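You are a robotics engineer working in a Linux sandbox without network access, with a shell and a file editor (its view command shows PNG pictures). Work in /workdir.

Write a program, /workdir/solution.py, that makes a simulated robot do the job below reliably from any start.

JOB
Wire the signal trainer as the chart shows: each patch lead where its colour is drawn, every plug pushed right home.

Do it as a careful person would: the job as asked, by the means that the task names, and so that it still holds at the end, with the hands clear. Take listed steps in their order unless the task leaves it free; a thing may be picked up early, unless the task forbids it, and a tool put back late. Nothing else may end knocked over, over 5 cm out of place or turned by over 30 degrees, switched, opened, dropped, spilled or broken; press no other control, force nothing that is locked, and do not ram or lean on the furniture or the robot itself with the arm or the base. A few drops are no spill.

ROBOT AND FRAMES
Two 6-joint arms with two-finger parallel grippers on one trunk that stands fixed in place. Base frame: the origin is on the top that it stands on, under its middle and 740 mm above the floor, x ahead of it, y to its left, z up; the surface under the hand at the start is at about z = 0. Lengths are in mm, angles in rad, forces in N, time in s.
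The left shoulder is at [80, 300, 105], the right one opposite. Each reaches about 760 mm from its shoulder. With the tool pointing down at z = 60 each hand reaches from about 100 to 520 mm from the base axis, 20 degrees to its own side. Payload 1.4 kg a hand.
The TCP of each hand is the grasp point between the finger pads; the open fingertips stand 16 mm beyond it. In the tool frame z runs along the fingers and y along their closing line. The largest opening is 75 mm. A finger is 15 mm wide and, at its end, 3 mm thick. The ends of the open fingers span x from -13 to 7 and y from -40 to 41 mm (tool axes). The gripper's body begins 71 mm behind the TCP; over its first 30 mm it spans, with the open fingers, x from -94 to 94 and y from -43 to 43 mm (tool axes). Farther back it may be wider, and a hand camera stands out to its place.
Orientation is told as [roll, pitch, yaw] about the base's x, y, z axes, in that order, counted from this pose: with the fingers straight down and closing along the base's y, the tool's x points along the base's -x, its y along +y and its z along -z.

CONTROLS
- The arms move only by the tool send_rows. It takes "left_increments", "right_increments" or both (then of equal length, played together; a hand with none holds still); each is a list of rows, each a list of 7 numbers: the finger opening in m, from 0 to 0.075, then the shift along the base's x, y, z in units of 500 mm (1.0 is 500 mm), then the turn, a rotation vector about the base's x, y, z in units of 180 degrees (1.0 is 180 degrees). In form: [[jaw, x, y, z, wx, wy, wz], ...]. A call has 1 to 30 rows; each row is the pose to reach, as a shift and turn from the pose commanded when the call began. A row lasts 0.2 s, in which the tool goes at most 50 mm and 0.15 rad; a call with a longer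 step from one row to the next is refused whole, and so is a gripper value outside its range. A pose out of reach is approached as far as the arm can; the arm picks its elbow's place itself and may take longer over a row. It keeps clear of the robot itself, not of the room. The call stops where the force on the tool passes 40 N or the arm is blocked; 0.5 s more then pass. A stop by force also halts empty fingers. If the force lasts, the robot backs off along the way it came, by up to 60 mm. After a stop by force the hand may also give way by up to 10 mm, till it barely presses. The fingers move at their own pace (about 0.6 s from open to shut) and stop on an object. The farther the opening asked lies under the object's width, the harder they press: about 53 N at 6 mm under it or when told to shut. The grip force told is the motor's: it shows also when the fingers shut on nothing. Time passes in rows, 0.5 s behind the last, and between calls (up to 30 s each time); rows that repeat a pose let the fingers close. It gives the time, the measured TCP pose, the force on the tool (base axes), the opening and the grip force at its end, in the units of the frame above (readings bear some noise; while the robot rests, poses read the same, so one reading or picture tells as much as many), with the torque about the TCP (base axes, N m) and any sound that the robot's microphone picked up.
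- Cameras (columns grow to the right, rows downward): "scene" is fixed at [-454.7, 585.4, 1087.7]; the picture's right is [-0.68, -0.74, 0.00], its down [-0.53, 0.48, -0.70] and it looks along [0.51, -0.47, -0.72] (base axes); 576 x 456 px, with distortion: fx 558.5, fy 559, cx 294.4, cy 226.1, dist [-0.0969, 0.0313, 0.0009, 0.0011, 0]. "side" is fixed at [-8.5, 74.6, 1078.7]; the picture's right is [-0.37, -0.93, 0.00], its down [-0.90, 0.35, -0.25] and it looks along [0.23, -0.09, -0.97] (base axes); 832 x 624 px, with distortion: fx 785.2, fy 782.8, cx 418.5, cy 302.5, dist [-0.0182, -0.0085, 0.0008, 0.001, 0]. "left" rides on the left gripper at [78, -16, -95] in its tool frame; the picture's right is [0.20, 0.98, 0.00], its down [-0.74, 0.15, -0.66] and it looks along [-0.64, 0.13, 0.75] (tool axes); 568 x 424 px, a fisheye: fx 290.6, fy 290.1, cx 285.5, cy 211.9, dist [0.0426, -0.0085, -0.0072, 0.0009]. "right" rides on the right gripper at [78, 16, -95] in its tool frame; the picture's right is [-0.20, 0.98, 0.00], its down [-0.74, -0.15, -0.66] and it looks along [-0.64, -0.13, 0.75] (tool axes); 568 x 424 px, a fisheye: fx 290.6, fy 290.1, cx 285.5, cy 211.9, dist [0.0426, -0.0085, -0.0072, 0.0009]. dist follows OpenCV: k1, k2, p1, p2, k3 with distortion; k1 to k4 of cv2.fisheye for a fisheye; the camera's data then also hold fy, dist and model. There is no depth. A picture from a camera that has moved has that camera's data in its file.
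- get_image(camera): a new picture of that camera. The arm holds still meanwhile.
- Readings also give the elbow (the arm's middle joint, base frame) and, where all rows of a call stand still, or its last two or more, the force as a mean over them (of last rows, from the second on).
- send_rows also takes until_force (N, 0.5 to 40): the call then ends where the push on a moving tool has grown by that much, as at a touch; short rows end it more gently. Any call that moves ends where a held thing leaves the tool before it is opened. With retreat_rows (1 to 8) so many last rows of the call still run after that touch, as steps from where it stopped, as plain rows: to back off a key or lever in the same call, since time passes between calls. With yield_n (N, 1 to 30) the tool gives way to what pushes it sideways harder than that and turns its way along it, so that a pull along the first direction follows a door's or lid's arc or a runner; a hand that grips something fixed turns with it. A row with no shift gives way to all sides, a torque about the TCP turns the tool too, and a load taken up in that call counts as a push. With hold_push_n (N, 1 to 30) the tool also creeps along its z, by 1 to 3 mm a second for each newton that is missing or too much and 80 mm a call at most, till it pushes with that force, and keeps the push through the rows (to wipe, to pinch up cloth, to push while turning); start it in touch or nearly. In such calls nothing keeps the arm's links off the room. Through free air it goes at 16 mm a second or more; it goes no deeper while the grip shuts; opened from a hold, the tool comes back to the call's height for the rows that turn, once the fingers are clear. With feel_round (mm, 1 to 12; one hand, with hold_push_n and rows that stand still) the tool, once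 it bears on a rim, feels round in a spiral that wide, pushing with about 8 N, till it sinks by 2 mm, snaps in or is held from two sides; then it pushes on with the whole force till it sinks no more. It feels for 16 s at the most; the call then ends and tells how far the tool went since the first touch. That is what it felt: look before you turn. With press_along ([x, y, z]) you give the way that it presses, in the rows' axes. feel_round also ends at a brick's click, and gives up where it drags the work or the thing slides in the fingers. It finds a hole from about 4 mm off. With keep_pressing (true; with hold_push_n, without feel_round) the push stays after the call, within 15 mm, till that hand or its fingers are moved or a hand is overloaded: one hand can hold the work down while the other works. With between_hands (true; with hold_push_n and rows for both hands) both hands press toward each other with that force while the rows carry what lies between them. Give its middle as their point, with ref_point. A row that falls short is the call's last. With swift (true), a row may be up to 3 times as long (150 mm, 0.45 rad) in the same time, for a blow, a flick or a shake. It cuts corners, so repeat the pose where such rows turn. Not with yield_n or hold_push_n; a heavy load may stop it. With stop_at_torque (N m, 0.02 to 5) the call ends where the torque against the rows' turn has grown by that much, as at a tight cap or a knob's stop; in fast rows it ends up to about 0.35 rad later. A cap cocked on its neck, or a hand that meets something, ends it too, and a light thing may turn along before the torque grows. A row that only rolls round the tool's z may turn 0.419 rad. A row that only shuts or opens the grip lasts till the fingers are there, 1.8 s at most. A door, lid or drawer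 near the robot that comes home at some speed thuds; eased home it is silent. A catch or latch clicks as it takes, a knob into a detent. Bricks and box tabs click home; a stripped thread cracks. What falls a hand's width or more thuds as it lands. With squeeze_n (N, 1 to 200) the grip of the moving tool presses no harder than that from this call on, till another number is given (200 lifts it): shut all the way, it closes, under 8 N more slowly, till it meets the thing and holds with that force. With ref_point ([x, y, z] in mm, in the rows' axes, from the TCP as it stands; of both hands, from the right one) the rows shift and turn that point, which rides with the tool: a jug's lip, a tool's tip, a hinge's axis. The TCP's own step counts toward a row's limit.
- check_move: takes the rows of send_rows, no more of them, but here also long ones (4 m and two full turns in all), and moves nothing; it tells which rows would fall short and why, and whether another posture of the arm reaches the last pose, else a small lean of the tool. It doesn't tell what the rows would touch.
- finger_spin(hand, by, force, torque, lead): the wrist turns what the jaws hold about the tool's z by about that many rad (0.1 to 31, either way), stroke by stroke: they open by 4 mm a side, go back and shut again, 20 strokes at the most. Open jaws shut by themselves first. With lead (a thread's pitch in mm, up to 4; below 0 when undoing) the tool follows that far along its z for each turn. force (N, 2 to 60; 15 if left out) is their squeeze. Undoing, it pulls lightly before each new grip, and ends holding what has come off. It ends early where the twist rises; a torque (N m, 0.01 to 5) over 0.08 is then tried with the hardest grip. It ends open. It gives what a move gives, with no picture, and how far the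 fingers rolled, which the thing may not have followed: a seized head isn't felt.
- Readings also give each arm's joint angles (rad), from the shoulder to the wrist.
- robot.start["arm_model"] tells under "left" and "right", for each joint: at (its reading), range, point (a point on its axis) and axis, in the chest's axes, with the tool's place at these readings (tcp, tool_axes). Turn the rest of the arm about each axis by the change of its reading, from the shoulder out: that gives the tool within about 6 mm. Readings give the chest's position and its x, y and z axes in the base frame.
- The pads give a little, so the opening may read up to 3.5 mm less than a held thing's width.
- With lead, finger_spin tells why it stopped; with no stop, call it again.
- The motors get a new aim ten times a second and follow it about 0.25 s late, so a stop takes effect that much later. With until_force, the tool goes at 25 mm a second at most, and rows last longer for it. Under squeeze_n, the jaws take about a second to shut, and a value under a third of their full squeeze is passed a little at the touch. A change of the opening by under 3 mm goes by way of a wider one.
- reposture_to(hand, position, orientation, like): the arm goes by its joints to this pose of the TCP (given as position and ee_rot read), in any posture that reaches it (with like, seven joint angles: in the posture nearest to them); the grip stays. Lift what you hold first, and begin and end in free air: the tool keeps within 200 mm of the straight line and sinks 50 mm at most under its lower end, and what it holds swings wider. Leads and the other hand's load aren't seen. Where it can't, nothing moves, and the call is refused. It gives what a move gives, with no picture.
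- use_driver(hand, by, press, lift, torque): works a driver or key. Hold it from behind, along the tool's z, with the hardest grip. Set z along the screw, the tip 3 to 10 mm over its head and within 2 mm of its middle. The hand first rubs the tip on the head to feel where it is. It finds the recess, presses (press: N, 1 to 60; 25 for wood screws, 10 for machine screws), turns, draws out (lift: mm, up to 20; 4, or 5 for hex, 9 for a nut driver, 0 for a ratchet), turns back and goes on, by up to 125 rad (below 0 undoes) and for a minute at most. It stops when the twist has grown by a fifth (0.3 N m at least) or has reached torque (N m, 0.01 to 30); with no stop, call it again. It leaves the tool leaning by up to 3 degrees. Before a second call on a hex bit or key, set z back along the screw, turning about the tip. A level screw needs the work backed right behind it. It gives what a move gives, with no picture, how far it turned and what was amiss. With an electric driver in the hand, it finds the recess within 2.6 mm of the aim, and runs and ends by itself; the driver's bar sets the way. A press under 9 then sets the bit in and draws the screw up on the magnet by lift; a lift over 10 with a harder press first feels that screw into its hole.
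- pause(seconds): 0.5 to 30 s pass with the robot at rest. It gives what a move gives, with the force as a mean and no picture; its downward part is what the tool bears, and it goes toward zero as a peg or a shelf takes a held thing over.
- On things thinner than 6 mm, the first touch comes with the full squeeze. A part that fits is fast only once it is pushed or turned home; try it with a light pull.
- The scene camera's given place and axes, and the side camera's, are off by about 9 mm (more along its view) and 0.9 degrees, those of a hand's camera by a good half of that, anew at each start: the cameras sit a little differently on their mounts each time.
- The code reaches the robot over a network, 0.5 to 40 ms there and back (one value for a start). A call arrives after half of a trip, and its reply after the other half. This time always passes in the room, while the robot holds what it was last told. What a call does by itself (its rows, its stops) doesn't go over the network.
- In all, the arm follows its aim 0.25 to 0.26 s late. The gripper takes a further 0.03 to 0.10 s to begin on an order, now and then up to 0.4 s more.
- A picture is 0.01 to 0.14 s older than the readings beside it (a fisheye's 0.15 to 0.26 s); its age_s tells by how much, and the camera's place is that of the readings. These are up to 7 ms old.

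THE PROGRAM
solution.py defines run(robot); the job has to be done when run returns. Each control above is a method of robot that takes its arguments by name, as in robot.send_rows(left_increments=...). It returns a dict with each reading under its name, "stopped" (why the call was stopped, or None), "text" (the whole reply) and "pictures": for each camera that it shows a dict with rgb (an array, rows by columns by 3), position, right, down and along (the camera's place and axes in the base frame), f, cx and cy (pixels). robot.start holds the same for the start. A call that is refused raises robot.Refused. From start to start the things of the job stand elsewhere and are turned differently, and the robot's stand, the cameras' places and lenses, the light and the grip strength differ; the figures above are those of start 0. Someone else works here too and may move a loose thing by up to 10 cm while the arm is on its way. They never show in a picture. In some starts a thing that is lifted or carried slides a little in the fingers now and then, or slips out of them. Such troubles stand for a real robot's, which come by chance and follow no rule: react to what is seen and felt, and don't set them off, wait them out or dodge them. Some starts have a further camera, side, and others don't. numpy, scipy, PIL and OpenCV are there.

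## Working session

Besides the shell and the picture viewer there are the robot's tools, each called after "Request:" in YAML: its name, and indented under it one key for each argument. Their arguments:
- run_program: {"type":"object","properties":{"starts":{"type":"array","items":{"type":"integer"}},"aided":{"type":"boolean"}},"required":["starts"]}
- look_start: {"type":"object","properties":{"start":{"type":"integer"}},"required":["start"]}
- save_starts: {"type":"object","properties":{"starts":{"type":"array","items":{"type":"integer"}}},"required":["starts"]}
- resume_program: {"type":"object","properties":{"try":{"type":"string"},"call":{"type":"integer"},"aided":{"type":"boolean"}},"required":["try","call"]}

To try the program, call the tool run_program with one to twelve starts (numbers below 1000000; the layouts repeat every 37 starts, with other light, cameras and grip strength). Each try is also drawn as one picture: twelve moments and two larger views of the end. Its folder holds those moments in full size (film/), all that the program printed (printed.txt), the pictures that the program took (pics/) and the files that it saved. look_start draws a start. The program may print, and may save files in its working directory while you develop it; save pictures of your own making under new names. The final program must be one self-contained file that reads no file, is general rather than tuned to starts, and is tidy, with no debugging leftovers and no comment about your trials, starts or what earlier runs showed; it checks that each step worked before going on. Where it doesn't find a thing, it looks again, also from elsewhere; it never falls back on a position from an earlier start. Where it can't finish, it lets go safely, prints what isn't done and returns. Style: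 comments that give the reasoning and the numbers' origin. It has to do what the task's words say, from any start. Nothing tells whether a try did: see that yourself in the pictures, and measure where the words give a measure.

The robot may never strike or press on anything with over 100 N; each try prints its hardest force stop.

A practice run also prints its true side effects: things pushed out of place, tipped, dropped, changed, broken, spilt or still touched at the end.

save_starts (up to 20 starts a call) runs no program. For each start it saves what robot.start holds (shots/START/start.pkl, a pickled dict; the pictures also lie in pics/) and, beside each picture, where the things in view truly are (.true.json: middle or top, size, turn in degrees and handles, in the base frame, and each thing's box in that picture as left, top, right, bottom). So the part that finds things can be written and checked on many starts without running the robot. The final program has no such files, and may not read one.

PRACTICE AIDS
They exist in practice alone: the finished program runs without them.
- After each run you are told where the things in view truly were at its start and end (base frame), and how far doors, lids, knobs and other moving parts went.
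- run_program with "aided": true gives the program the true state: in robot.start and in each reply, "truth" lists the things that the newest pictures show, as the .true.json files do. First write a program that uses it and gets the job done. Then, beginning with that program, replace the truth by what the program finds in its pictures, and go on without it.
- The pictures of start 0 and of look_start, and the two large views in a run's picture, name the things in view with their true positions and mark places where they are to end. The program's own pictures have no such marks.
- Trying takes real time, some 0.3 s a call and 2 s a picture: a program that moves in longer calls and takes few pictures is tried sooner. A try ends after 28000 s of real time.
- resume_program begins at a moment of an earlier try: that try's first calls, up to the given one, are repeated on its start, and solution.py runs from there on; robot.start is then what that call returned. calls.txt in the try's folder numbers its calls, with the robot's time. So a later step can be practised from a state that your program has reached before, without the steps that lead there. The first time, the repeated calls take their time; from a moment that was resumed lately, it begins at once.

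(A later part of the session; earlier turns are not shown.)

```bash
cd /workdir && sed -n 420,645p src/h_job.py
```

```text
    def depth(self, arm, mouth):
        """How far the pin's tip is under the socket's mouth."""
        p, R = arm.pose
        return (mouth - p - R @ held_tip(arm.held))[2]

    def bear(self, arm, pose, rise, force):
        """Aims the hand `rise` mm higher than it is, on the upright through a pose, with an upward force on top."""
        goal, R = np.r_[pose[0][:2], arm.pose[0][2] + rise], pose[1]
        lead = PLAY * np.clip((arm.solve(goal + 5 * np.sign(rise) * UP, R) - arm.solve(goal, R)) / .003, -1, 1)
        arm.play([arm.pushing(goal, R, force * UP, held_tip(arm.held)) + lead], step=5, touching=True)

    def press(self, arm, mouth, forces):
        """Pushes the plug straight down where it stands, with one force after another till it has snapped."""
        pose = arm.pose
        for force in forces:
            snapped = 'snap' in arm.sounds
            self.bear(arm, pose, -2, -force)
            DBG.say('press', force, arm.pose[0] + arm.pose[1] @ held_tip(arm.held) - mouth, arm.force, arm.sounds)  #DBG
            if snapped:
                break
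        return self.depth(arm, mouth)

    def peck(self, arm, aim, R, height):
        """Lowers the pin's tip onto a point, and on till it bears with about 7 N; returns its depth."""
        tip = held_tip(arm.held)
        arm.glide(aim + height * UP - R @ tip, R, step=5)
        change = arm.align(tip, aim)
        start = arm.q + arm.lag - PLAY * [0, 0, 0, 1, 1, 0]
        end, lever = start.copy(), abs(arm.kin.jacobian(arm.q, tip)[2, 1])
        end[1] = arm.q[1] + change[1] + PLAY[1] + 7 * lever / STIFFNESS[1] + .005 / lever
        arm.send(np.linspace(start, end, 9), touching=True)
        DBG.say('peck', norm(change[3:5]) * 190, arm.pose[0] + arm.pose[1] @ tip - aim, arm.force)  #DBG
        return self.depth(arm, aim)

    def caught(self, arm):
        """Whether the pin is in a hole: then the hand cannot be swayed even when it has been raised a little."""
        self.bear(arm, arm.pose, 5, 0)
        (p, R), tip, places = arm.pose, held_tip(arm.held), []
        for force in (2.5, -2.5, 0):
            arm.play([arm.pushing(p, R, force * unit(R[:, 1] * [1, 1, 0]), tip)], touching=True)
            places.append(arm.pose[0] + arm.pose[1] @ tip)
        DBG.say('sway', norm(places[0] - places[1]))  #DBG
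        return norm(places[0] - places[1]) < 8

    def push_home(self, arm, mouth):
        """Pushes until the plug snaps home; returns whether its pin is in the socket at all.

        If it jams, it is gripped anew, as the socket has it. If it still resists, a cable is under
        its shoulder, and more force would only hide that.
        """
        for attempt in range(2):
            depth = self.press(arm, mouth, (12, 14, 16, 18, 20))
            arm.play([arm.q], touching=True)
            if 'snap' in arm.sounds:
                return True
            DBG.stuck(self, arm, mouth)  #DBG
            # The arm gives 4 mm at this force; the socket's springs begin 11 mm down.
            inside = depth > 11 and (attempt or self.caught(arm))
            if depth > 25 or depth > 17 and not inside:
                self.withdraw(arm, mouth)
                raise Setback('the plug gave way in the fingers')
            if attempt or not inside or 'snap' in arm.sounds:
                return inside
            arm.grip(17.)
            arm.grip(0.)

    def rises(self, placed, layers, sockets):
        """{socket: how far its plug stands proud}, for those of {socket: colour} that a view shows well."""
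        seats = {i: seat_of(seat_fit(placed, layers, i, colour), self.bench.twists.get(i, 0.)) for i, colour in sockets.items()}
        DBG.say('rises', *['%d:%.1f/%d' % (i, rise, plain * 100) for i, (plain, _, rise) in seats.items() if plain > .1])  #DBG
        return {i: rise for i, (plain, _, rise) in seats.items() if plain > .25}

    def stands_proud(self, arm, socket):
        """Opens the fingers and looks at the plug: it also snaps with a cable under its shoulder."""
        DBG.home(self, arm, self.colour, socket)  #DBG
        self.bench.twists[socket] = bearing(arm.pose[1][:, 1]) - self.bench.yaw
        arm.grip(24., squeeze_n=200)
        placed = self.place_view(self.look(arm))
        rises = self.rises(placed, all_layers(placed), {socket: self.colour}) if placed else {}
        # More than a cable's thickness is no rise, but a loop of the same colour before the plug.
        return PROUD < rises.get(socket, 0) < 3.9

    def withdraw(self, arm, mouth):
        """Pulls the pin out, no higher than it must; the socket's springs hold it from 11 mm down.

        Returns whether it came; if not, it is pushed back in.
        """
        pose, force = arm.pose, 6. * (self.depth(arm, mouth) > 11)
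        for _ in range(10):
            depth = self.depth(arm, mouth)
            if depth < -1.5:
                break
            self.bear(arm, pose, 3 if depth > 11 else depth + 4, force)
            DBG.say('pull', force, self.depth(arm, mouth), arm.force)  #DBG
            # Beyond 24 N the trainer may slide.
            force = 0. if self.depth(arm, mouth) < min(depth - 3, 11) else min(force + 4, 24)
        if self.depth(arm, mouth) < 3:
            return True
        arm.sounds = ''
        self.press(arm, mouth, (12, 15, 18))
        arm.play([arm.q], touching=True)
        return False

    def stir(self, arm, mouth, R, reach):
        """Sweeps a cable off a socket, in four strokes outward with the pin's tip just over the panel.

        An arch that the plug's shoulder has carried down slips off and springs up beside it.
        """
        bench, tip, height = self.bench, R @ held_tip(arm.held), 3.5
        DBG.say('== STIR', reach)  #DBG
        for way in heading(bench.random.uniform(0, 2 * np.pi) + np.array([0, 2, 1, 3]) * np.pi / 2):
            spots = mouth + np.linspace(5, reach, 8)[:, None] * way
            free = ((bench.room(arm, arm.solve(spots - tip, R), 12, TOP, arm.held) > -2)
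                    & (box_distance(bench.local(spots) * [1, 1, .5], *CASE) < -5))
            far = spots[max(np.cumprod(free).sum() - 1, 0)]
            arm.follow(arm.solve(np.array([spots[0], far, far, spots[0]]) + height * UP - tip, R), step=9, touching=True)
            height = np.clip(height + .7 * (3.5 + self.depth(arm, mouth)), -1, 8)
            DBG.say('stroke', far - mouth, 'end', arm.pose[0] + arm.pose[1] @ held_tip(arm.held) - mouth, arm.force)  #DBG

    def leave_in(self, arm, socket):
        DBG.say('== SEATED', self.colour, socket)  #DBG
        self.bench.seated[socket] = self.colour
        self.let_go(arm)

    def seat(self, arm, socket, side, stirs=0):
        """From just over a socket: finds it with the pin's tip, pushes the plug home and lets go."""
        distance_doubt, misses, blocks, doubts = 2., 0, 0, 0
        while misses < len(ASIDE):
            # Against the white panel, a faint outline of the white plug is seldom the true one.
            view, outline = self.inspect(arm, np.array([2, .6, 2, 4 * DEG]), distance_doubt,
                                         30. if misses < 2 else 20., 22. if self.colour == 'white' else 5.)
            if not upright(arm.held, 6 * DEG) or outline < 4 and self.colour not in GREYS:
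                raise Setback('the plug turned in the fingers')
            mouth, up = self.sight_socket(view, socket)
            R = exp_rot(np.cross(UP, up)) @ tool_axes(side, -arm.held[3])
            arm.sounds = ''
            touch = self.peck(arm, mouth + ASIDE[misses] * heading(side), R, 6 if stirs else 9)
            # On the panel the tip sinks by no more than 1.5 mm under the firmer push.
            inside = self.press(arm, mouth, [10]) > min(touch + 2.5, 8) and self.push_home(arm, mouth)
            if 'snap' in arm.sounds:
                if not self.stands_proud(arm, socket) or doubts == 2:
                    return self.leave_in(arm, socket)
                DBG.say('== PROUD', self.colour, socket)  #DBG
                arm.grip(0.)
                inside, doubts = True, doubts + 1
            elif not inside:
                misses += 1
                if touch > -7:
                    # The tip stood on the panel, and that tells how far from the camera it is.
                    ray, distance_doubt = unit(held_tip(arm.held) - arm.camera()[0]), .2
                    arm.held = arm.held + np.r_[ray * np.clip(touch - 1, -5, 7) / (R @ ray)[2], 0]
            if not self.withdraw(arm, mouth) and inside:
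                return self.leave_in(arm, socket)       # the last examination will judge it
            blocks += inside or touch < -7
            if blocks > 3:
                self.blocked.add(socket)
                break
            if inside or touch < -7 or misses % 4 == 3:
                self.stir(arm, mouth, R, (20, 30, 40)[stirs % 3])
                distance_doubt, stirs = 2., stirs + 1
            # Once a cable has been in the way, the plug stays low, where it cannot get over it again.
            arm.glide(mouth + (7 if stirs else 20) * UP - R @ held_tip(arm.held), R, hold=2)
        raise Setback('the plug did not go into socket %s' % LABELS[socket])

    def insert(self, arm, socket):
        """Carries the upright plug to a socket and seats it."""
        bench = self.bench
        for _, side, _ in bench.insertions(arm, socket, arm.held[3:], arm.tether, middle=arm.held[:3])[:1]:
            R = tool_axes(side, -arm.held[3])
            p = bench.world(SOCKETS[socket]) + 20 * UP - R @ held_tip(arm.held)
            self.travel(arm, arm.solve(p, R), 140, hold=2)
            DBG.say('hover', bench.local(arm.pose[0]) - bench.local(p), 'side', (side - bench.yaw) / DEG, 'wound, spare', arm.tether and np.array(arm.tether.along(arm.q[None]))[1:, 0] / [DEG, 1])  #DBG
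            if norm(arm.pose[0] - p) > 16:
                raise Setback('the cable holds the hand back')
            return self.seat(arm, socket, side)
        raise Setback('the hand cannot hold the plug over socket %s' % LABELS[socket])

    def let_go(self, arm):
        arm.held = arm.tether = self.taken = None
        arm.grip(24., squeeze_n=200)
        arm.follow(self.lifted(arm, arm.q, min(arm.pose[0][2] + 45, 135)), step=12)

    def connect(self, colour):
        """Puts one loose plug of a lead into one of its sockets."""
        moves = doubts = 0
        while True:
            plug, plan = self.approach(colour)
            if plan and plan.grasp.cost + self.jinx(colour, plug) < (7, 10, 15, 99)[moves]:
                DBG.say('== PLAN', colour, plan.socket, plan.arm.hand, 'cost', plan.grasp.cost, plan.cost, 'slant', plan.grasp.grip[3] / DEG, 'at', self.bench.local(plug.pose[:3]), 'open', plan.grasp.opening, 'roll', plan.grasp.R[2, 1] / DEG)  #DBG
                # If a plug does not show well from right above twice over, the fingers will tell.
                grasp = self.hover(plan.arm, plug, plan.grasp) or doubts and plan.grasp
                if grasp:
                    break
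                doubts += 1
            elif moves < 3:
                self.relocate(colour, plug)
                moves += 1
            else:
                raise Lost('the %s plug lies where the hands cannot take it' % colour)
        arm = plan.arm
        self.tried[colour].append(plug.pose[:3])
        self.take(arm, plug, grasp)
        arm.tether = plan.tether
        for _ in range(3):
            smooth_swing = self.pivot(arm, plan.slant)
            plain = self.inspect(arm, np.array([3, .7, 3, 7 * DEG]), trust=10. * smooth_swing)[1] > 15
            if (upright(arm.held) and (plain or smooth_swing)
                    and self.bench.insertions(arm, plan.socket, arm.held[3:], middle=arm.held[:3])):
                break
        else:
            raise Setback('the plug did not turn upright')
        arm.grip(0., squeeze_n=200)
        self.insert(arm, plan.socket)
        self.failures[colour], self.tried[colour] = 0, []
        self.tangled.discard(colour)

    # ------------------------------------------------------------ checking and mending

    def examine(self, sockets):
        """Looks at {socket: colour} from several sides and notes which have their plug.

        Returns those whose plugs stand proud. A squeezed cable lifts a plug by as little as 1 mm,
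        which only tells together with that cable being seen at its foot.
        """
        bench, views = self.bench, []
```

```bash
cd /workdir && python3 sm.py 044 2>&1 | cut -c1-900 | head -80
```

```text
37: gre11R@48✓ gre2R@109✓ red10L@163.✓ red0R@228✓ yel8L@282✓ yel3R@339✓ WRING yellow 8 ri blu9L@419.✓ blu6R@491✓ bla7R@552.✓ bla13R@623.✓ whi12R@675✓ MV@727 !missed !noget REHANG white EXAM@788 POP... st✓ whi5R@900 !noway REHANG white EXAM@942 POP✓ whi5R@1001..✓ EXAM@1141 DONE 12 t 1662.6
39: gre11R@50✓ gre2R@105✓ red10L@165... st. !turned red10L@261✓ MV@311 red0R@338 !noway red0R@355 !noway red0R@372 !noway REHANG red EXAM@400 POP✓ red0R@456 !grip red0L@497 !noway yel8L@525.✓ yel3L@580✓ blu9L@641.✓ blu6R@715✓ bla7R@773✓ bla13R@820.✓ whi12R@875✓ MV@931 whi5R@948✓ SNAG@989+0 MV@1011 red0L@1032. !? red0R@1112. !? REHANG red EXAM@1192 POP✓ red0L@1273.✓ EXAM@1399 RESEAT 3 POP st... st. !turned SNAG@1464+1 yel3L@1496 !grip MV@1540 yel3L@1563.✓ CAP 12
40: gre11R@28.✓ gre2R@88✓ red0R@146✓ red10R@197✓ yel8R@246✓ yel3R@294✓ WRING yellow 8 ri blu9R@371✓ blu6R@419✓ bla7R@471.✓ !noget REHANG black EXAM@557 POP✓ bla13R@617✓ whi12R@659✓ whi5R@708 whi5R@718 !down whi5R@744✓ EXAM@836 RESEAT 3 POP st... st.... st.... st !nogo yel3R@996... st. !turned yel3R@1089. st✓ EXAM@1257 DONE 12 t 1857.6
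42: gre11R@48✓ gre2R@104✓ red0L@158✓ red10L@205... st.✓ yel8L@299✓ yel3L@347✓ WRING yellow 8 le blu9L@420✓ MV@473 blu6R@504.✓ bla7R@563✓ bla13R@608✓ whi12R@653✓ whi5R@698.✓ EXAM@803 RESEAT 5 POP st.✓ EXAM@904 DONE 12 t 1336.3
46: gre11R@27✓ gre2R@77✓ red0R@131✓ red10R@175✓ yel8R@231.✓ MV@291 yel3R@308.✓ WRING yellow 8 ri blu9R@405✓ blu6R@457✓ bla7R@512 SNAG@515+0✓ bla13R@594 bla13R@606 SNAG@647 !heldup MV@742 SNAG@756 !heldup bla13R@792 SNAG@824+0 MV@875 bla13R@955 FORCE@976 !slip REHANG black EXAM@1006 POP SNAG@1021 !heldup bla13R@1051..✓ MV@1124 SNAG@1147+0 bla7R@1215 !grip SNAG@1260+0 bla7R@1321 SNAG@1360+0 MV@1421 SNAG@1434 !heldup !noget REHANG black EXAM@1543 POP SNAG@1557 !heldup bla13R@1585 !grip whi12R@1630✓ CAP 9
47: gre11R@51.✓ gre2L@122✓ red0L@177.✓ red10L@238✓ yel8L@291✓ MV@336 yel3R@365✓ WRING yellow 8 ri blu9L@445✓ MV@496 blu6L@510.✓ bla7R@577.✓ bla13R@633..✓ whi12R@697✓ whi5L@758✓ EXAM@911 DONE 12 t 1381.1
48: gre11R@27✓ gre2R@79✓ red0R@131.✓ red10R@188✓ yel8R@238✓ yel3R@289.✓ blu9R@362. st✓ blu6R@457✓ bla7R@512✓ bla13R@568.✓ whi12R@627 whi12R@636 !grip MV@671 whi12R@685. st. st. st.✓ PROUD white 12 POP !nogo EXAM@875 whi12R@883 !grip whi12R@925✓ whi5R@988 !grip MV@1017 whi5R@1036. st.✓ PROUD white 5 POP st... st.... st...✓ EXAM@1325 RESEAT 3 POP st... st✓ RESEAT 9 POP st✓ RESEAT 5 POP st✓ EXAM@1512 WRING red 0 right RESEAT 3 POP st✓ EXAM@1635 CAP 12
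53: gre11R@49✓ gre2R@102✓ red0L@155..✓ red10L@228.✓ yel8L@293.✓ PROUD yellow 8 POP st✓ yel3L@363✓ WRING yellow 8 le blu9L@436✓ blu6R@501 !taut blu6R@552 !grip blu6R@594✓ bla7R@653.✓ bla13R@708... st✓ whi12R@792✓ whi5R@854 !grip whi5R@887✓ EXAM@997 DONE 12 t 1517.0
55: gre11R@50... st..✓ gre2R@156.✓ red0L@225✓ red10L@273✓ yel8L@320✓ yel3L@363✓ blu9L@414..✓ blu6R@500✓ bla7R@552✓ bla13R@603✓ whi12R@648✓ whi5R@698✓ EXAM@825 RESEAT 2 POP st... st✓ EXAM@987 DONE 12 t 1473.8
58: gre11R@48.✓ gre2R@107✓ red0L@165.✓ red10L@222.✓ yel8L@287✓ yel3L@335✓ blu9L@385✓ blu6L@431.✓ bla7R@513✓ bla13R@568 bla13R@576..✓ whi12R@650 !grip MV@682 whi12R@697 !grip whi12R@726✓ MV@810 whi5L@849... !? whi5R@946 SNAG@950+0... st.... st.... st !nogo SNAG@1107+1 whi5R@1135 !grip REHANG white EXAM@1169 POP SNAG@1193 !? whi12R@1220✓ MV@1280 whi5R@1307 whi5L@1329. !? whi5R@1417. !? SNAG@1485+1 MV@1494 SNAG@1503 !heldup CAP 11
61: gre11R@28✓ gre2R@82✓ red10R@133✓ red0R@177 !grip MV@218 red0R@236✓ yel8R@281✓ yel3R@330✓ WRING yellow 8 ri blu9R@406✓ blu6R@452✓ bla7R@511✓ bla13R@560 !grip bla13R@609.✓ whi12R@679✓ !lost REHANG white EXAM@833 POP✓ MV@888 whi5R@902 !slip whi5R@953✓ EXAM@1053 RESEAT 11 POP st✓ RESEAT 3 POP st.✓ EXAM@1194 RESEAT 2 POP st✓ WRING blue 9 righ RESEAT 11 POP st.✓ WRING red 0 right RESEAT 3 POP st.✓ EXAM@1420 WRING red 0 right RESEAT 3 POP st.✓ EXAM@1535 WRING green 11 ri RESEAT 2 POP st. st. st. st✓ CAP 12
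62: gre11R@27.✓ gre2R@87✓ red10R@136✓ red0R@180✓ yel8R@238✓ yel3R@289✓ WRING yellow 8 ri blu9R@361✓ blu6R@408✓ SNAG@459+0 MV@473 bla13R@492 !down bla7R@512✓ bla13R@558...✓ PROUD black 13 POP st✓ whi12R@652✓ whi5R@710.✓ PROUD white 5 POP st.✓ PROUD white 5 POP st✓ EXAM@857 RESEAT 5 POP st✓ EXAM@955 DONE 12 t 1375.8
{'missed': 1, 'noget': 3, 'noway': 5, 'turned': 3, 'grip': 14, '?': 6, 'down': 2, 'nogo': 3, 'heldup': 6, 'slip': 2, 'taut': 1, 'lost': 1}
```

```bash
cd /workdir && cat src/e_bench.py
```

```text
# ---------------------------------------------------------------- what the hands must keep clear of

CHART_LEAN, CHART_HALF_WIDTH, CHART_HEIGHT = 30.5 * DEG, 214., 270.
PAD = np.array([1., 0., 11.])       # middle of the fingertips' pads, in the tool frame
PIN = TIP - HALF_BODY[0]
OPENINGS = 28., 20.                 # around a plug: with 8 mm to spare a side, or 4 mm in a crowd
SHUT = 6.                           # fingers hide least when nearly shut; a cable still slips through
GRIP_BACK = 5.                      # gripped so far behind its middle, a plug ends well between the pads


def held_plug(grip):
    """Middle and axes, in the tool frame, of a plug held at grip = (x, y, z, slant)."""
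    return grip[..., :3], turn(1, grip[..., 3] - np.pi / 2)


def held_tip(grip):
    middle, axes = held_plug(grip)
    return middle + TIP * axes[..., 0]


def turned(grip, slant):
    """The grips after turning to these slants; the plug turns about a point 10 mm behind its middle."""
    return np.c_[grip[:3] + 10 * vec(np.sin(slant) - np.sin(grip[3]), 0, np.cos(slant) - np.cos(grip[3])), slant]


def finger_rear(z):
    return np.interp(-z, [-16, 35, 58], [-5, -48, -96])


def finger_shape(opening):
    """One finger as measured from pictures: (level, front and rear, inner and outer face, xyz)."""
    z = np.linspace(16, -58, 11)[:, None]
    up = (16 - z) / 74
    x = np.c_[7 + 0 * z, finger_rear(z)]
    return np.stack([vec(x, opening / 2, z), vec(x, opening / 2 + 3 + np.c_[24 * up ** 1.5, 10 * up], z)], 2)


def past_fingers(eye, points, opening):
    """1 for points (tool frame) that the hand's camera sees past the nearer finger, 0 for others."""
    part = np.maximum((np.sign(eye[1]) * opening / 2 - points[..., 1]) / (eye[1] - points[..., 1]), 0)
    x, _, z = np.moveaxis(points + part[..., None] * (eye - points), -1, 0)
    return ramp(np.maximum(x - 7, z - 16), -1, 1)


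def hand_spheres(opening, camera):
    """The hand as spheres (x, y, z, radius); their margin grows with the distance from the fingertips."""
    spheres = []
    for front, rear in finger_shape(opening)[:, :, 1]:
        ring, radius = [front, rear, rear * [1, -1, 1], front * [1, -1, 1], front], (16 - front[2]) / 12
        for a, b in zip(ring, ring[1:]):
            spheres += [(*point, radius) for point in np.linspace(a, b, int(norm(b - a) / (7 + 2 * radius)) + 2)[1:]]
    spheres += [(x, y, z, 14) for x in (-88, -44, 0) for y in (-38, 0, 38) for z in (-72, -95)]
    spheres += [(-44, 0, -130, 40), (*camera + [4, 0, -5], 21)]
    spheres += [(x, camera[1] * x / 80, -101, 12) for x in (25, 45, 65)]
    return np.array(spheres)


def tip_drop(R, opening):
    """How far the lowest corner of the fingertips lies under the TCP."""
    return -(R[..., 2, :] @ vec(*combos([-5, 7], [-3 - opening / 2, 3 + opening / 2], 16)).T).min(-1)


def open_sight(view, margin=7):
    """1 where a hand camera's picture shows the room, 0 where it shows the hand or the lens's rim."""
    lens, hidden = view.at(*view.arm.camera()), np.zeros(view.rgb.shape[:2], np.uint8)
    for side in (1, -1):
        uv = lens.project(finger_shape(view.width) * [1, side, 1])
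        for level in range(len(uv) - 1):
            cv2.fillConvexPoly(hidden, cv2.convexHull(uv[level:level + 2].reshape(-1, 2).astype(np.int32)), 1)
    rail = lens.project(vec(7, np.linspace(-70, 70, 9), -65))
    cv2.fillPoly(hidden, [np.vstack([rail, rail[::-1] + [0, 300]]).astype(np.int32)], 1)
    hidden[norm(np.indices(hidden.shape).T - view.centre[::-1]).T > 1.07 * view.focal[0]] = 1
    return 1 - cv2.dilate(hidden, np.ones((2 * margin + 1,) * 2)).astype(np.float32)


def box_distance(points, low, high):
    over = np.maximum(low - points, points - high)
    return norm(np.maximum(over, 0)) + np.minimum(over.max(-1), 0)


def post_distance(points, xy, radius, top):
    return np.maximum(norm(points[..., :2] - xy) - radius, points[..., 2] - top)


class Tether:
    """The cable of a held plug, wound about the fingers as about a drum.

    It leaves them on the side away from the pin (`way`) and runs to `anchor`: the seated other
    plug if `fixed`, else where the rest of the lead lies.
    """
    LENGTH, DRUM = 320., 38.

    def __init__(self, arm, q, way, anchor, fixed):
        self.kin, self.anchor, self.fixed = arm.kin, anchor, fixed
        self.exit = np.pi * (way < 0)
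        self.bearing = 0.
        wound = self.along(q[None])[1][0]
        self.bearing = wrap(wound) + q[0] - q[5] + self.exit

    def along(self, q):
        """The anchor's bearing, the winding and the spare length at postures (last axis but one)."""
        p, R = self.kin.forward(q)
        to = self.anchor - p - R @ [-25, 0, -25]
        bearings = np.unwrap(np.insert(bearing(to), 0, self.bearing, -1))[..., 1:]
        wound = bearings - (q[..., 0] - q[..., 5]) - self.exit
        flat = norm(to[..., :2]) + self.DRUM * np.maximum(abs(wound) - 70 * DEG, 0)
        # The bends behind the two plugs take about 45 mm.
        return bearings, wound, self.LENGTH - 45 - np.hypot(flat, to[..., 2]) * self.fixed

    def after(self, q):
        moved = copy.copy(self)
        moved.bearing = self.along(q)[0][-1]
        return moved

    def cost(self, q):
        _, wound, spare = self.along(q)
        # Wound by more than half a turn, a fixed cable pulls hard enough to turn the plug in the fingers.
        return (3 * np.maximum(abs(wound) / (130 * DEG) - 1, 0) ** 2 + 5 * np.maximum(1 - spare / 80, 0) ** 2
                + self.fixed * np.maximum(abs(wound) - np.pi, 0) * 6).max(-1)


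Grasp = collections.namedtuple('Grasp', 'cost p R grip opening')


class Bench:
    """Where the trainer, the chart and the table's edges are, and which sockets are filled."""

    def __init__(self, arms):
        self.arms = arms
        self.t, self.yaw = np.zeros(3), 0.
        self.chart = None               # foot of the chart's face: (middle, yaw)
        self.edges = []                 # (outward normal, offset): walls may stand at the table's edges
        self.seated = {}                # socket: colour
        self.twists = {}                # socket: bearing of a side of its plug, in the trainer's frame
        self.random, self.restless = np.random.default_rng(0), 0.

    def whim(self, n):
        """Random surcharges, so that what has failed is not tried the same way again."""
        return self.restless * self.random.random(n)

    @property
    def R(self):
        return turn(2, self.yaw)

    def local(self, points):
        return (points - self.t) @ self.R

    def world(self, points):
        return points @ self.R.T + self.t

    def floor(self, points):
        """Height of the surface under points: the panel or the table."""
        return TOP * (box_distance(self.local(points) * [1, 1, 0] + UP, *CASE) < 0)

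    def clearance(self, points, floor=0.):
        """Distance of points from everything above the `floor`, which is the table or the panel."""
        local = self.local(points)
        gaps = [post_distance(points, (0, 0), 55, 2000)]        # the pole of the cameras
        gaps += [box_distance(local, *CASE)] * (floor < TOP)
        gaps += [post_distance(local, xy, 12, TOP + 25) for xy in KNOBS]
        gaps += [post_distance(local, SOCKETS[i, :2], 8, TOP + 38) for i in self.seated]
        for arm in self.arms:
            gaps += [post_distance(points, arm.kin.base[:2], 62, 165),
                     box_distance(points - arm.kin.base, [-38, -102, -20], [38, 102, 15])]
        if self.chart is None:          # until it is found, it may stand anywhere behind the trainer
            behind, half_width = local - [55, 0, 0], 330
        else:
            behind, half_width = (points - self.chart[0]) @ turn(2, self.chart[1]), CHART_HALF_WIDTH
        gaps += [behind @ [-np.cos(CHART_LEAN), 0, np.sin(CHART_LEAN)]]
        gaps[-1] = np.maximum.reduce([gaps[-1], abs(behind[..., 1]) - half_width, behind[..., 2] - CHART_HEIGHT])
        gaps += [offset - points @ normal for normal, offset in self.edges]
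        return np.minimum.reduce(gaps)

    def shown(self, eye, points):
        """Whether points lie in the open, with nothing known between them and the eye."""
        way = points[:, None] + np.arange(0, 130, 8)[:, None] * unit(eye - points)[:, None]
        return (self.clearance(way).min(1) > 1) & (unit(eye - points)[:, 2] > .45)

    def thicket(self, points):
        """0 to 1: whether seated leads may arch up to these points; they stand 100 to 145 mm high."""
        beside = box_distance(self.local(points) * [1, 1, 0] + UP, *CASE)
        return bool(self.seated) * ramp(beside, 70, 30) * ramp(points[..., 2], 150, 120)

    def room(self, arm, q, opening, floor=None, grip=None):
        """Least clearance of the hand, and of a plug held at `grip`, at motor angles q.

        The fingertips may touch the `floor`, if one is given.
        """
        spheres = hand_spheres(opening, arm.mount.t)
        if grip is not None:
            spheres = np.vstack([spheres, np.r_[held_tip(grip), 3], np.r_[(held_tip(grip) + grip[:3]) / 2, 7]])
        q = q + arm.bend(q)
        (p, R), joints = arm.kin.forward(q), arm.kin.joints(q)
        points = p[..., None, :] + spheres[:, :3] @ inv(R)
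        # The motor of the wrist's second joint stands out from the wrist centre.
        motor = apply(turn(2, q[..., 0]) @ turn(1, arm.kin.plane(q)[1]), [70, 0, 0])[..., None, :]
        points = np.concatenate([points, joints[..., 3:, :], joints[..., 3:, :] + motor], -2)
        radii = np.r_[spheres[:, 3], 42, 45]
        height = points[..., 2] + (0 if floor is None else np.r_[ramp(spheres[:, 2], -30, 0) * 20, 0, 0] - floor)
        shoulder, upper = joints[..., :1, :], joints[..., 1:2, :] - joints[..., :1, :]
        along = np.clip(((points - shoulder) * upper).sum(-1) / (upper * upper).sum(-1), 0, 1)
        own_arm = norm(points - shoulder - along[..., None] * upper) - 45
        return (np.minimum.reduce([self.clearance(points, floor or 0), height, own_arm]) - radii).min(-1)

    def cost(self, arm, q, opening, wanted=10., floor=None, tether=None):
        """Price of passing through the postures q (last axis but one): infinite if impossible."""
        margin = arm.kin.margin(q).min(-1)
        cost = np.full(margin.shape, np.inf)
        possible = margin > .035
        if possible.any():
            room = self.room(arm, q[possible], opening, floor).min(-1)
            cost[possible] = np.where(room < 0, np.inf, 2 * ramp(room, wanted, 0) ** 2
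                                      + ramp(margin[possible], .2, .035) ** 2)
        return cost + (tether.cost(q) if tether else 0)

    # ------------------------------------------------------------ choosing poses

    def viewpoints(self, arm, target, distances, lowest, tilts=(-40, -25, -10, 5, 15)):
        """Postures in which the target shows just ahead of the fingers, and their prices."""
        side, tilt, distance = combos(bearing(arm.kin.base - target) + np.arange(-100, 101, 20) * DEG,
                                      np.array(tilts) * DEG, distances)
        R = tool_axes(side, tilt)
        p = target - apply(R, arm.mount.t + distance[:, None] * unit(vec(-.35, -arm.mount.t[1] / 200, 1)))
        q = arm.solve(p, R)
        cost = self.cost(arm, q[:, None], arm.jaw, wanted=40) + np.where(p[:, 2] < lowest, np.inf, 0)
        return q, cost + ramp(-tilt, -.2, .7) ** 2 + 3 * self.thicket(p + R @ PAD)

    def straddles(self, arm, plug, opening, along, way, lean, roll, skew):
        """Poses of the open fingers about a plug, `along` mm ahead of its middle, and their prices."""
        pose = plug.pose
        R = turn(2, pose[3] + skew) @ turn(0, roll) @ tool_axes((way < 0) * np.pi, way * lean)
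        # The fingertips go down to the floor, unless the plug hangs well above it.
        spot = pose[:3] + along * plug_axes(pose)[:, 0]
        height = max(plug.floor, spot[2] - 13) + tip_drop(R, 12)
        p = spot - R[:, :, 0] - R[:, :, 2] * ((spot[2] - R[:, 2, 0] - height) / R[:, 2, 2])[:, None]
        q = arm.solve(p[:, None] + np.array([0, 30])[:, None] * UP, R[:, None])
        tips = vec(*combos([-5, 1, 7], np.outer([-1, 1], np.linspace(min(10, opening / 2), opening / 2 + 4, 4)), 13))
        return p, R, (self.cost(arm, q, opening, floor=plug.floor) + self.whim(len(p))
                      + 25 * plug.clutter(p[:, None] + tips @ inv(R)).mean(1))

    def grasps(self, arm, plug, opening):
        """Ways to take a plug so that it can be turned upright, cheapest first.

        The slant is the pin's angle from the fingers' direction toward the camera side. The
        hand leans over the plug's cable end if it can, so that little turning is left to do.
        """
        pose, wide = plug.pose, opening > 24
        way, lean, roll, skew = combos([1, -1], np.r_[-30:10:10, 10:41:5] * DEG, np.arange(-20, 21, 10) * DEG,
                                       np.array([-30, -15, 0, 15, 30] if wide else [0]) * DEG)
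        p, R, cost = self.straddles(arm, plug, opening, -GRIP_BACK, way, lean, roll, skew)
        grip = np.c_[apply(inv(R), pose[:3] - p) * [1, 0, 1], way * (np.pi / 2 - pose[4] - lean)]
        cost += (ramp(abs(grip[:, 3]), 55 * DEG, 110 * DEG) * 4 + (roll / (13 * DEG)) ** 2
                 + (skew / (16 * DEG)) ** 2 + 1.5 * (not wide))
        cost[lean > np.where(way > 0, 31, 41) * DEG] = np.inf       # the fingers' sloping edge limits this
        return [Grasp(cost[i], p[i], R[i], grip[i], opening) for i in np.argsort(cost) if cost[i] < np.inf]

    def any_grasp(self, arm, plug):
        """The best way to get hold of a hemmed-in plug by its sleeve or its body."""
        way, lean, roll, skew = combos([1, -1], *[np.arange(-n, n + 1, 15) * DEG for n in (30, 30, 45)])
        found = []
        for along, opening, surcharge in ((-19, 20, 1), (-19, 13, 2.5), (-7, 28, 0), (-7, 20, 1.5), (-7, 15, 4),
                                          (7, 28, .3), (7, 20, 1.8), (7, 15, 4)):
            p, R, cost = self.straddles(arm, plug, opening, along, way, lean, roll, skew)
            cost += surcharge + (lean / .6) ** 2 + (roll / .4) ** 2 + (skew * 20 / opening / .45) ** 2
            found.append(Grasp(cost.min(), p[cost.argmin()], R[cost.argmin()], None, opening))
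        return min(found, key=lambda grasp: grasp.cost)

    def crowding(self, points, clutter, takers):
        """Price of leaving a plug on the points (last axis but one), for one of these arms to take it."""
        crowd = clutter(points[..., None, :] + 18 * heading(np.arange(4) * np.pi / 2)).mean((-1, -2))
        reach = np.min([abs(norm(points.mean(-2) - arm.kin.base) - 330) for arm in takers], 0)
        return 8 * ramp(self.clearance(points).min(-1), 65, 0) + 10 * crowd + 10 * ramp(reach, 110, 250)

    def clearings(self, arm, plug, grasp, anchor, takers):
        """Where to lay down a plug so that it is easy to take, as (price, p, R, its pose there)."""
        at = plug.pose[:3]
        x, y, yaw = combos(np.arange(-240, 241, 20.), np.arange(-240, 241, 20.), np.arange(-60, 61, 30) * DEG)
        spots = at + vec(x, y, -plug.floor)
        along = spots[:, None] + np.array([-40, -15, 10, 35])[:, None] * heading(plug.pose[3] + yaw)[:, None]
        # The cable comes from the anchor and turns the plug round unless the pin points away from it.
        against = 1 - (unit(spots - anchor) * heading(plug.pose[3] + yaw)).sum(-1)
        cost = (self.crowding(along, plug.clutter, takers) + norm(spots - at) / 80 + abs(yaw)
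                + against + 10 * ramp(norm(spots - anchor), 200, 280) + self.whim(len(spots)))
        best = np.argsort(np.where(norm(spots - at) > 30, cost, np.inf))[:150]
        p, R = spots[best] + apply(turn(2, yaw[best]), grasp.p - at), turn(2, yaw[best]) @ grasp.R
        cost = cost[best] + self.cost(arm, arm.solve(p, R)[:, None], grasp.opening, 20., 0.)
        found = []
        for i in np.argsort(cost)[:10]:
            laid = plug._replace(pose=np.r_[spots[best[i], :2], 6, plug.pose[3] + yaw[best[i]], 0, 0], floor=0., sure=False)
            then = min([again.cost for taker in takers for again in self.grasps(taker, laid, OPENINGS[0])[:1]] + [15])
            found.append((cost[i] + then, p[i], R[i], laid))
        return sorted((way for way in found if way[0] < np.inf), key=lambda way: way[0])

    def open_spot(self, arm, socket, clutter, takers):
        """A free place on the table that an arm reaches, within a lead's length of a socket."""
        hole = self.world(SOCKETS[socket]) * [1, 1, 0]
        spots = hole + grid(-260, 261, -260, 261, 20.).reshape(-1, 3)
        around = spots[:, None] + 30 * heading(np.arange(6) * np.pi / 3) + 6 * UP
        return spots[np.argmin(self.crowding(around, clutter, takers) + self.crowding(around, clutter, [arm])
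                               + 20 * ramp(norm(spots - hole), 190, 270) + self.whim(len(spots)))]

    def over(self, arm, spot, heights, near):
        """The easiest posture that holds the hand over a spot at one of these heights, the first preferred."""
        side, tilt, rank, short = combos(np.arange(12) * np.pi / 6, np.arange(-75, 76, 15) * DEG,
                                         np.arange(len(heights)), [0, 60, 120])
        p = spot * [1, 1, 0] - short[:, None] * heading(bearing(spot - arm.kin.base)) + np.array(heights)[rank, None] * UP
        q = arm.solve(p, tool_axes(side, tilt))
        cost = self.cost(arm, q[:, None], 12, 30.) + 2 * rank + short / 15 + norm((q - near)[:, 3:])
        if cost.min() == np.inf:
            raise Setback('the hand cannot be held over a free place')
        return q[cost.argmin()]

    def pivots(self, arm, grip, goal, near, tether):
        """Ways to turn a held plug to the slant `goal` against a wall of the trainer.

        The pin's tip creeps up the wall while the hand swings up and in: first till the plug is
        nearly upright, then tilting. Returns (price, direction of the push, p, R, grips) along it.
        """
        walls = ([(x, s * CASE[1, 1], -s * np.pi / 2) for s in (1, -1) for x in np.linspace(-112, 22, 6)]
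                 + [(CASE[0, 0], y, 0.) for y in np.linspace(-126, 126, 9)])
        wall, skew, dip = combos(np.arange(len(walls)), np.array([-20, 0, 20]) * DEG, np.array([35, 42, 50]) * DEG)
        x, y, push = np.array(walls)[wall].T
        spot, push = self.world(vec(x, y, 0)), push + self.yaw + skew
        way, part = 1 if grip[3] > goal else -1, np.linspace(0, 1, 9)
        last = way * 10 * DEG - goal
        first = way * np.minimum(np.pi / 2 - dip - way * grip[3], way * last)
        R = tool_axes(push[:, None] + (way < 0) * np.pi, first[:, None] + ramp(part, .35, 1) * (last - first[:, None]))
        grips = turned(grip, grip[3] + part * (goal - grip[3]))
        p = (spot - 2 * heading(push))[:, None] + (TOP - 22 + 9 * part)[:, None] * UP - apply(R, held_tip(grips))
        cost = (self.cost(arm, arm.solve(p[:, ::2], R[:, ::2]), 12, wanted=6, tether=tether) + (norm(spot - near) / 140) ** 2
                + abs(skew) * 2 + ramp(dip, 50 * DEG, 35 * DEG) ** 2 + self.whim(len(p)))
        return [(cost[i], heading(push[i]), p[i], R[i], grips) for i in np.argsort(cost)[:8] if cost[i] < np.inf]

    def insertions(self, arm, socket, slants, tether=None, sides=None, opening=18, middle=(PAD, [10, 0, 19])):
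        """Ways to hold a plug upright over a socket, as (price, camera side, slant), cheapest first.

        Until the plug's `middle` in the hand is known, it is taken to be the worst for the room
        when it is home, and the worst for the reach when it hovers.
        """
        hole, rest = self.world(SOCKETS[socket]), copy.copy(self)
        rest.seated = self.seated.keys() - {socket}
        side, slant = combos(bearing(arm.kin.base - hole) + np.arange(-120, 121, 10) * DEG if sides is None else sides, slants)
        R = tool_axes(side, -slant)
        q = arm.solve(hole + np.outer([TIP - PIN + 4, TIP + 22], UP) - apply(R[:, None], middle), R[:, None])
        cost = (rest.cost(arm, q, opening, 15., tether=tether) + ((slant - 21 * DEG) / (12 * DEG)) ** 2
                + .1 * q[:, 0, 5] ** 2 + self.whim(len(q)))
        return [(cost[i], side[i], slant[i]) for i in np.argsort(cost) if cost[i] < np.inf]

    def slant_for(self, arm, socket):
        """The best slant for an arm at a socket, such that 5 degrees more or less will do as well; or None."""
        ways = self.insertions(arm, socket, np.arange(5, 36, 5) * DEG)
        slants = {round(slant / DEG) for _, _, slant in ways}
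        return next((slant for _, _, slant in ways if {round(slant / DEG) + d for d in (-5, 5)} <= slants), None)


def panel_white(views):
    """A camera's colour cast, from the brighter half of the white panel (views in its frame)."""
    spots = grid(-110, 25, -130, 130, 5., TOP)
    paper = np.concatenate([sample(v.rgb, v.project(spots)) for v in views]).reshape(-1, 3).astype(float)
    paper = np.median(paper[paper.sum(1) >= np.median(paper.sum(1))], 0) + 1
    return paper / paper.mean()


def find_edges(views):
    """Straight ends of the table's green top near the trainer, as (normal, offset) in its frame."""
    spots = grid(-480, 421, -520, 521, 5.)
    table, seen = np.zeros((2,) + spots.shape[:2], bool)
    for view in views:
        rgb = smooth(sample(view.rgb, view.project(spots)) / panel_white([view]), .7)
        shows = rgb.min(-1) > 0
        green = norm(rgb / (rgb.sum(-1, keepdims=True) + 1e-9) - TABLE_HUE) < .025
        table |= ndimage.binary_opening(green, np.ones((7, 7)))
        seen |= shows
    edges = []
    for side in (0, np.pi / 2, -np.pi / 2) if table.sum() > 2000 else ():
        normals = heading(side + np.arange(-15, 15.1, .5) * DEG)
        reach = np.sort(spots[table] @ normals.T, 0)
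        i = reach[-150:].var(0).argmin()        # the true edge has most of the table right along it
        beyond = spots @ normals[i] - reach[-60, i]
        if (seen & (beyond > 20) & (beyond < 30)).sum() > 200:
            edges.append((normals[i], reach[-60, i]))
    return edges
```

```bash
cd /workdir && cat seg.sh; ./seg.sh 044_start46 490 830 "rises\|press\|peck\|pivot \|down\|sight" | cut -c1-220 | head -120
```

```text
#!/bin/bash
# usage: seg.sh run from to [exclude]
awk -F'[][]' -v a=$2 -v b=$3 '/^\[/{if($2+0>=a&&$2+0<=b)print}' /workdir/runs/$1/log.txt | grep -Ev "CHECKP|${4:-zzzz}" | tr -s ' ' | sed 's/\[ /[/g; s/\. / /g; s/\.\]/]/g' | cut -c1-140
[493] peck 0.52 [1.3 2.9 -12.1] [-5.5 1.7 1.7]
[494] press 10 [1.1 2.4 -13.3] [-1.2 0.8 10.6] 
[495] press 12 [1.1 2.7 -15.7] [4.2 -0.8 14.9] 
[496] press 14 [0.7 2.2 -17.8] [0.2 -0.1 14.9] 
[497] heard snap
[497] press 16 [0.6 2 -20.4] [-3.2 1 16.3] snap
[498] press 18 [0.7 2.6 -21.3] [2.4 -1.3 21.5] snap
[500] HOME grip [12.2 0.7 12.1] 16 side -2 tip err [-1.4 -0.3 1.6]
[502] rises 6:-0.5/96
[502] == SEATED blue 6
[504] plans right P 3.7/15.4 right M 7.8/13.5 right P 6.1/16.3 right M 8.5/13.3
[504] travel right way 165 0 to [-6.3 -234.6 97.6]
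[509] plugs black q0.86 [-18 -239 8] 99 d1 r-28 q0.79 [21 -232 8] 96 d3 r37 q0.46 [25 -243 9] 128 d-8 r33 q0.37 [-18 -251 6] -104
[509] plans right P 3.9/6.4
[509] travel right way 0 0 to [-46 -259.4 51 ]
[512] plugs black q0.88! [19 -229 6] 100 q0.86! [-21 -236 5] 100
[512] plans right P 3.9/13.6 right P 3.4/14.2 right M 5.8/11.2
[512] == PLAN black 7 right cost 5.79 11.17 slant -70.01 at [-21 -236.5 4.7] open 28.0 roll -9.95
[512] travel right way 0 0 to [-23.8 -244.4 48.7]
[515] == SNAG 2 3 [4 74 135 85 -13 -12] tcp [-72 -239 51] F [-1.9 2.2 -1.1]
[517] outside
[518] == UNHOOK 0
[518] travel right way 165 0 to [-57.6 -112.3 150 ]
[524] travel right way 165 0 to [-23.8 -244.4 48.7]
[530] over it [3.1 -0.4 2.6] q 0.54 of 0.86
[531] down [-1.4 -1.4 15 ] [-0.5 -1.8 3 ]
[532] down [-2.2 -0.9 -0.1] [-3.3 3.4 5.3]
[535] gripped [-1 -0.5 1.5] 11.9 5.2
[537] taken [-3.2 0 15.9] -70
[537] travel right way 110 0 to [-164.3 -113.1 62.4]
[545] pivot 2 1.0 short 0.25 -0.31 11.7 4.5
[546] pivot 4 1.05 short 3.26 2.05 11.9 5.1
[547] pivot 6 1.7 short -3.13 1.06 11.9 5.7
[548] pivot 7 1.08 short 1.05 0.54 11.7 4.6
[549] pivot 8 1.29 short 3.34 1.46 11.9 5.2
[550] pivot 8 1.95 short -0.12 0.08 11.7 4.6
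[551] pivoted at [-138.9 -122.4 91.2] wound, spare [142.8 275 ]
[552] held [9.6 0 15.2] 20 -> [9.8 -0.6 15.7] 22 sc 42 far 41@22 w 11.7
[553] travel right way 135 0 to [2 -125 119.2]
[557] hover [-0.1 3.5 0.8] side 117.78 wound, spare [145.1 275 ]
[558] held [9.8 -0.6 15.7] 22 -> [8.3 -0.5 17.4] 23 sc 43 far 42@23 w 10.8
[558] sight 7 tip-hole [-0.6 1.7 20 ] mouth-kin [1.1 0.7 -0.2]
[565] peck 1.28 [-1 -0.3 -5 ] [-5.1 0.6 2.1]
[566] press 10 [-1.4 -0.1 -12.6] [6.3 -2.4 10.7] 
[567] heard snap
[567] press 12 [-1.8 -0.1 -17.8] [3.6 -1.4 12.8] snap
[568] press 14 [-1.7 0.6 -18.5] [3.3 -0.8 16.5] snap
[570] HOME grip [9 -0.5 17.9] 23 side 1 tip err [-0.7 -0.3 -0.5]
[572] rises
[572] == SEATED black 7
[574] travel right way 165 0 to [-62.3 3.4 171 ]
[578] trainer [0.1 1.1 0.2] [0]
[578] plans right P 4.9/6.9 right M 5.3/9.7
[578] travel right way 165 0 to [23.5 -237.5 60.6]
[584] plugs black q0.41 [-44 -216 8] -52 d13 r-0
[584] travel right way 0 0 to [-54.7 -221.6 142.7]
[588] plugs black q0.81 [-42 -214 10] -59 d17 r29
[588] plans right M 1.3/4.2
[588] travel right way 0 0 to [-33.7 -234.2 60.4]
[591] plugs black q0.75 [-45 -215 11] -56 d19 r-0
[591] plans right M 1.2/3.8
[591] travel right way 0 0 to [-72.8 -235.9 54.3]
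[594] plugs black q0.82! [-48 -215 6] -51
[594] plans right M 1.6/3.1
[594] == PLAN black 13 right cost 1.64 3.14 slant -50.09 at [-47.8 -214.7 6.5] open 28.0 roll 9.95
[594] travel right way 110 0 to [-59.1 -207.5 48.1]
[599] over it [10.7 -3.6 21.3] q 0.33 of 0.82
[599] plans right M 1.6/3.1
[599] travel right way 0 0 to [-54.5 -213.7 75 ]
[601] plugs black q0.79 [-43 -216 10] -58 d20 r26
[601] plans right M 1.1/3.7
[601] travel right way 0 0 to [-47 -228.1 77.4]
[603] plugs black q0.69 [-48 -218 7] -44 d1 r-17 q0.42 [-128 -149 8] 145 d-2 r24
[603] plans right M 0.9/2.9
[603] travel right way 0 0 to [-35.4 -215.7 74.3]
[606] plugs black q0.65! [-45 -214 15] -55 d25 r36 q0.39 [-62 -152 10] -83 d-16 r-9
[606] plans right M 0.1/4.5
[606] == PLAN black 13 right cost 0.12 4.47 slant -54.65 at [-44.7 -214.1 14.5] open 28.0 roll 0.0
[606] travel right way 0 0 to [-47.1 -210.7 50.7]
[609] over it [-0.3 -0.4 1.7] q 0.58 of 0.65
[610] down [0.3 3.1 4.9] [2.4 -2.1 0.8]
[611] down [1.3 -1.1 1.5] [0.7 0.8 1.8]
[620] gripped [1.6 -1.8 2.7] 15.0 5.4
[622] down [-0.5 0.6 2.9] [3.8 -4 2.1]
[623] down [0.2 2.3 -3.1] [2.5 -4.9 6.1]
[628] gripped [2 -0.8 -0.6] 11.9 7.9
[630] taken [-3.1 0 6.8] -55
[630] travel right way 110 0 to [-167.6 -126 56.1]
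[636] pivot 2 1.0 short 6.44 -0.41 11.9 8.2
[637] pivot 4 2.29 short -1.75 1.44 11.9 7.2
[638] pivot 6 1.94 short 3.32 2.73 11.9 7.9
[639] pivot 7 2.6 short 1.24 3.31 11.0 28.0
[640] pivot 8 2.85 short 6.44 5.22 11.0 27.8
[641] pivot 8 4.14 short 5.91 4.86 11.0 27.7
[642] pivot 8 5.32 short 5.55 4.86 11.0 27.7
[643] pivot 8 6.43 short 4.41 4.51 11.2 28.6
[644] pivot 8 7.31 short -15.95 -3.9 11.9 5.5
[645] pivoted at [-134.2 -126 81 ] wound, spare [-175.1 82.2]
[646] held [9.9 0 4.3] 29 -> [9.9 0 4.3] 29 sc 1 far 10@36 w 11.9
[646] travel right way 135 0 to [-112 -177.8 62.3]
[647] STOP stopped in row 5 (right hand): the held thing left the tool; the commanded pose 
[647] == SNAG 4 4 stopped in row 5 (right hand): the held thing left the tool; the commanded pose is now the measured one [-7 51 53 37 21 11
[649] outside
[650] SETBACK the right arm was held up on its way
[652] outside
[655] travel right way 165 0 to [-62.3 3.4 171 ]
[659] trainer [-1.4 -0.1 -0.3] [0]
[659] travel right way 165 0 to [-133 -232.3 142.7]
[664] plugs black q0.57 [-121 -115 57] -127
[664] plans
[664] travel right way 165 0 to [-123.4 -116.2 151 ]
[668] plugs black
[668] travel right way 165 0 to [-211.4 -123.2 142.7]
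[671] plugs black q0.53 [-35 -156 8] -23 d-11 r-2 q0.66 [-116 -133 58] 162
[671] plans
[671] travel right way 0 0 to [-49.6 -186.6 51.4]
[676] plugs black q0.52 [-213 -125 7] -158 d5 r-4 q0.49 [-300 -123 7] -168 d-1 r-6 q0.43 [-277 -125 9] -22 d9 r8 q0.39 [-227 -124 7] -157 q0
[676] plans right P 7.3/17.5 right P 5.1/18.4 right M 5.4/20.8
[676] travel right way 110 0 to [-200.9 -127.8 74.6]
[682] plugs black
```

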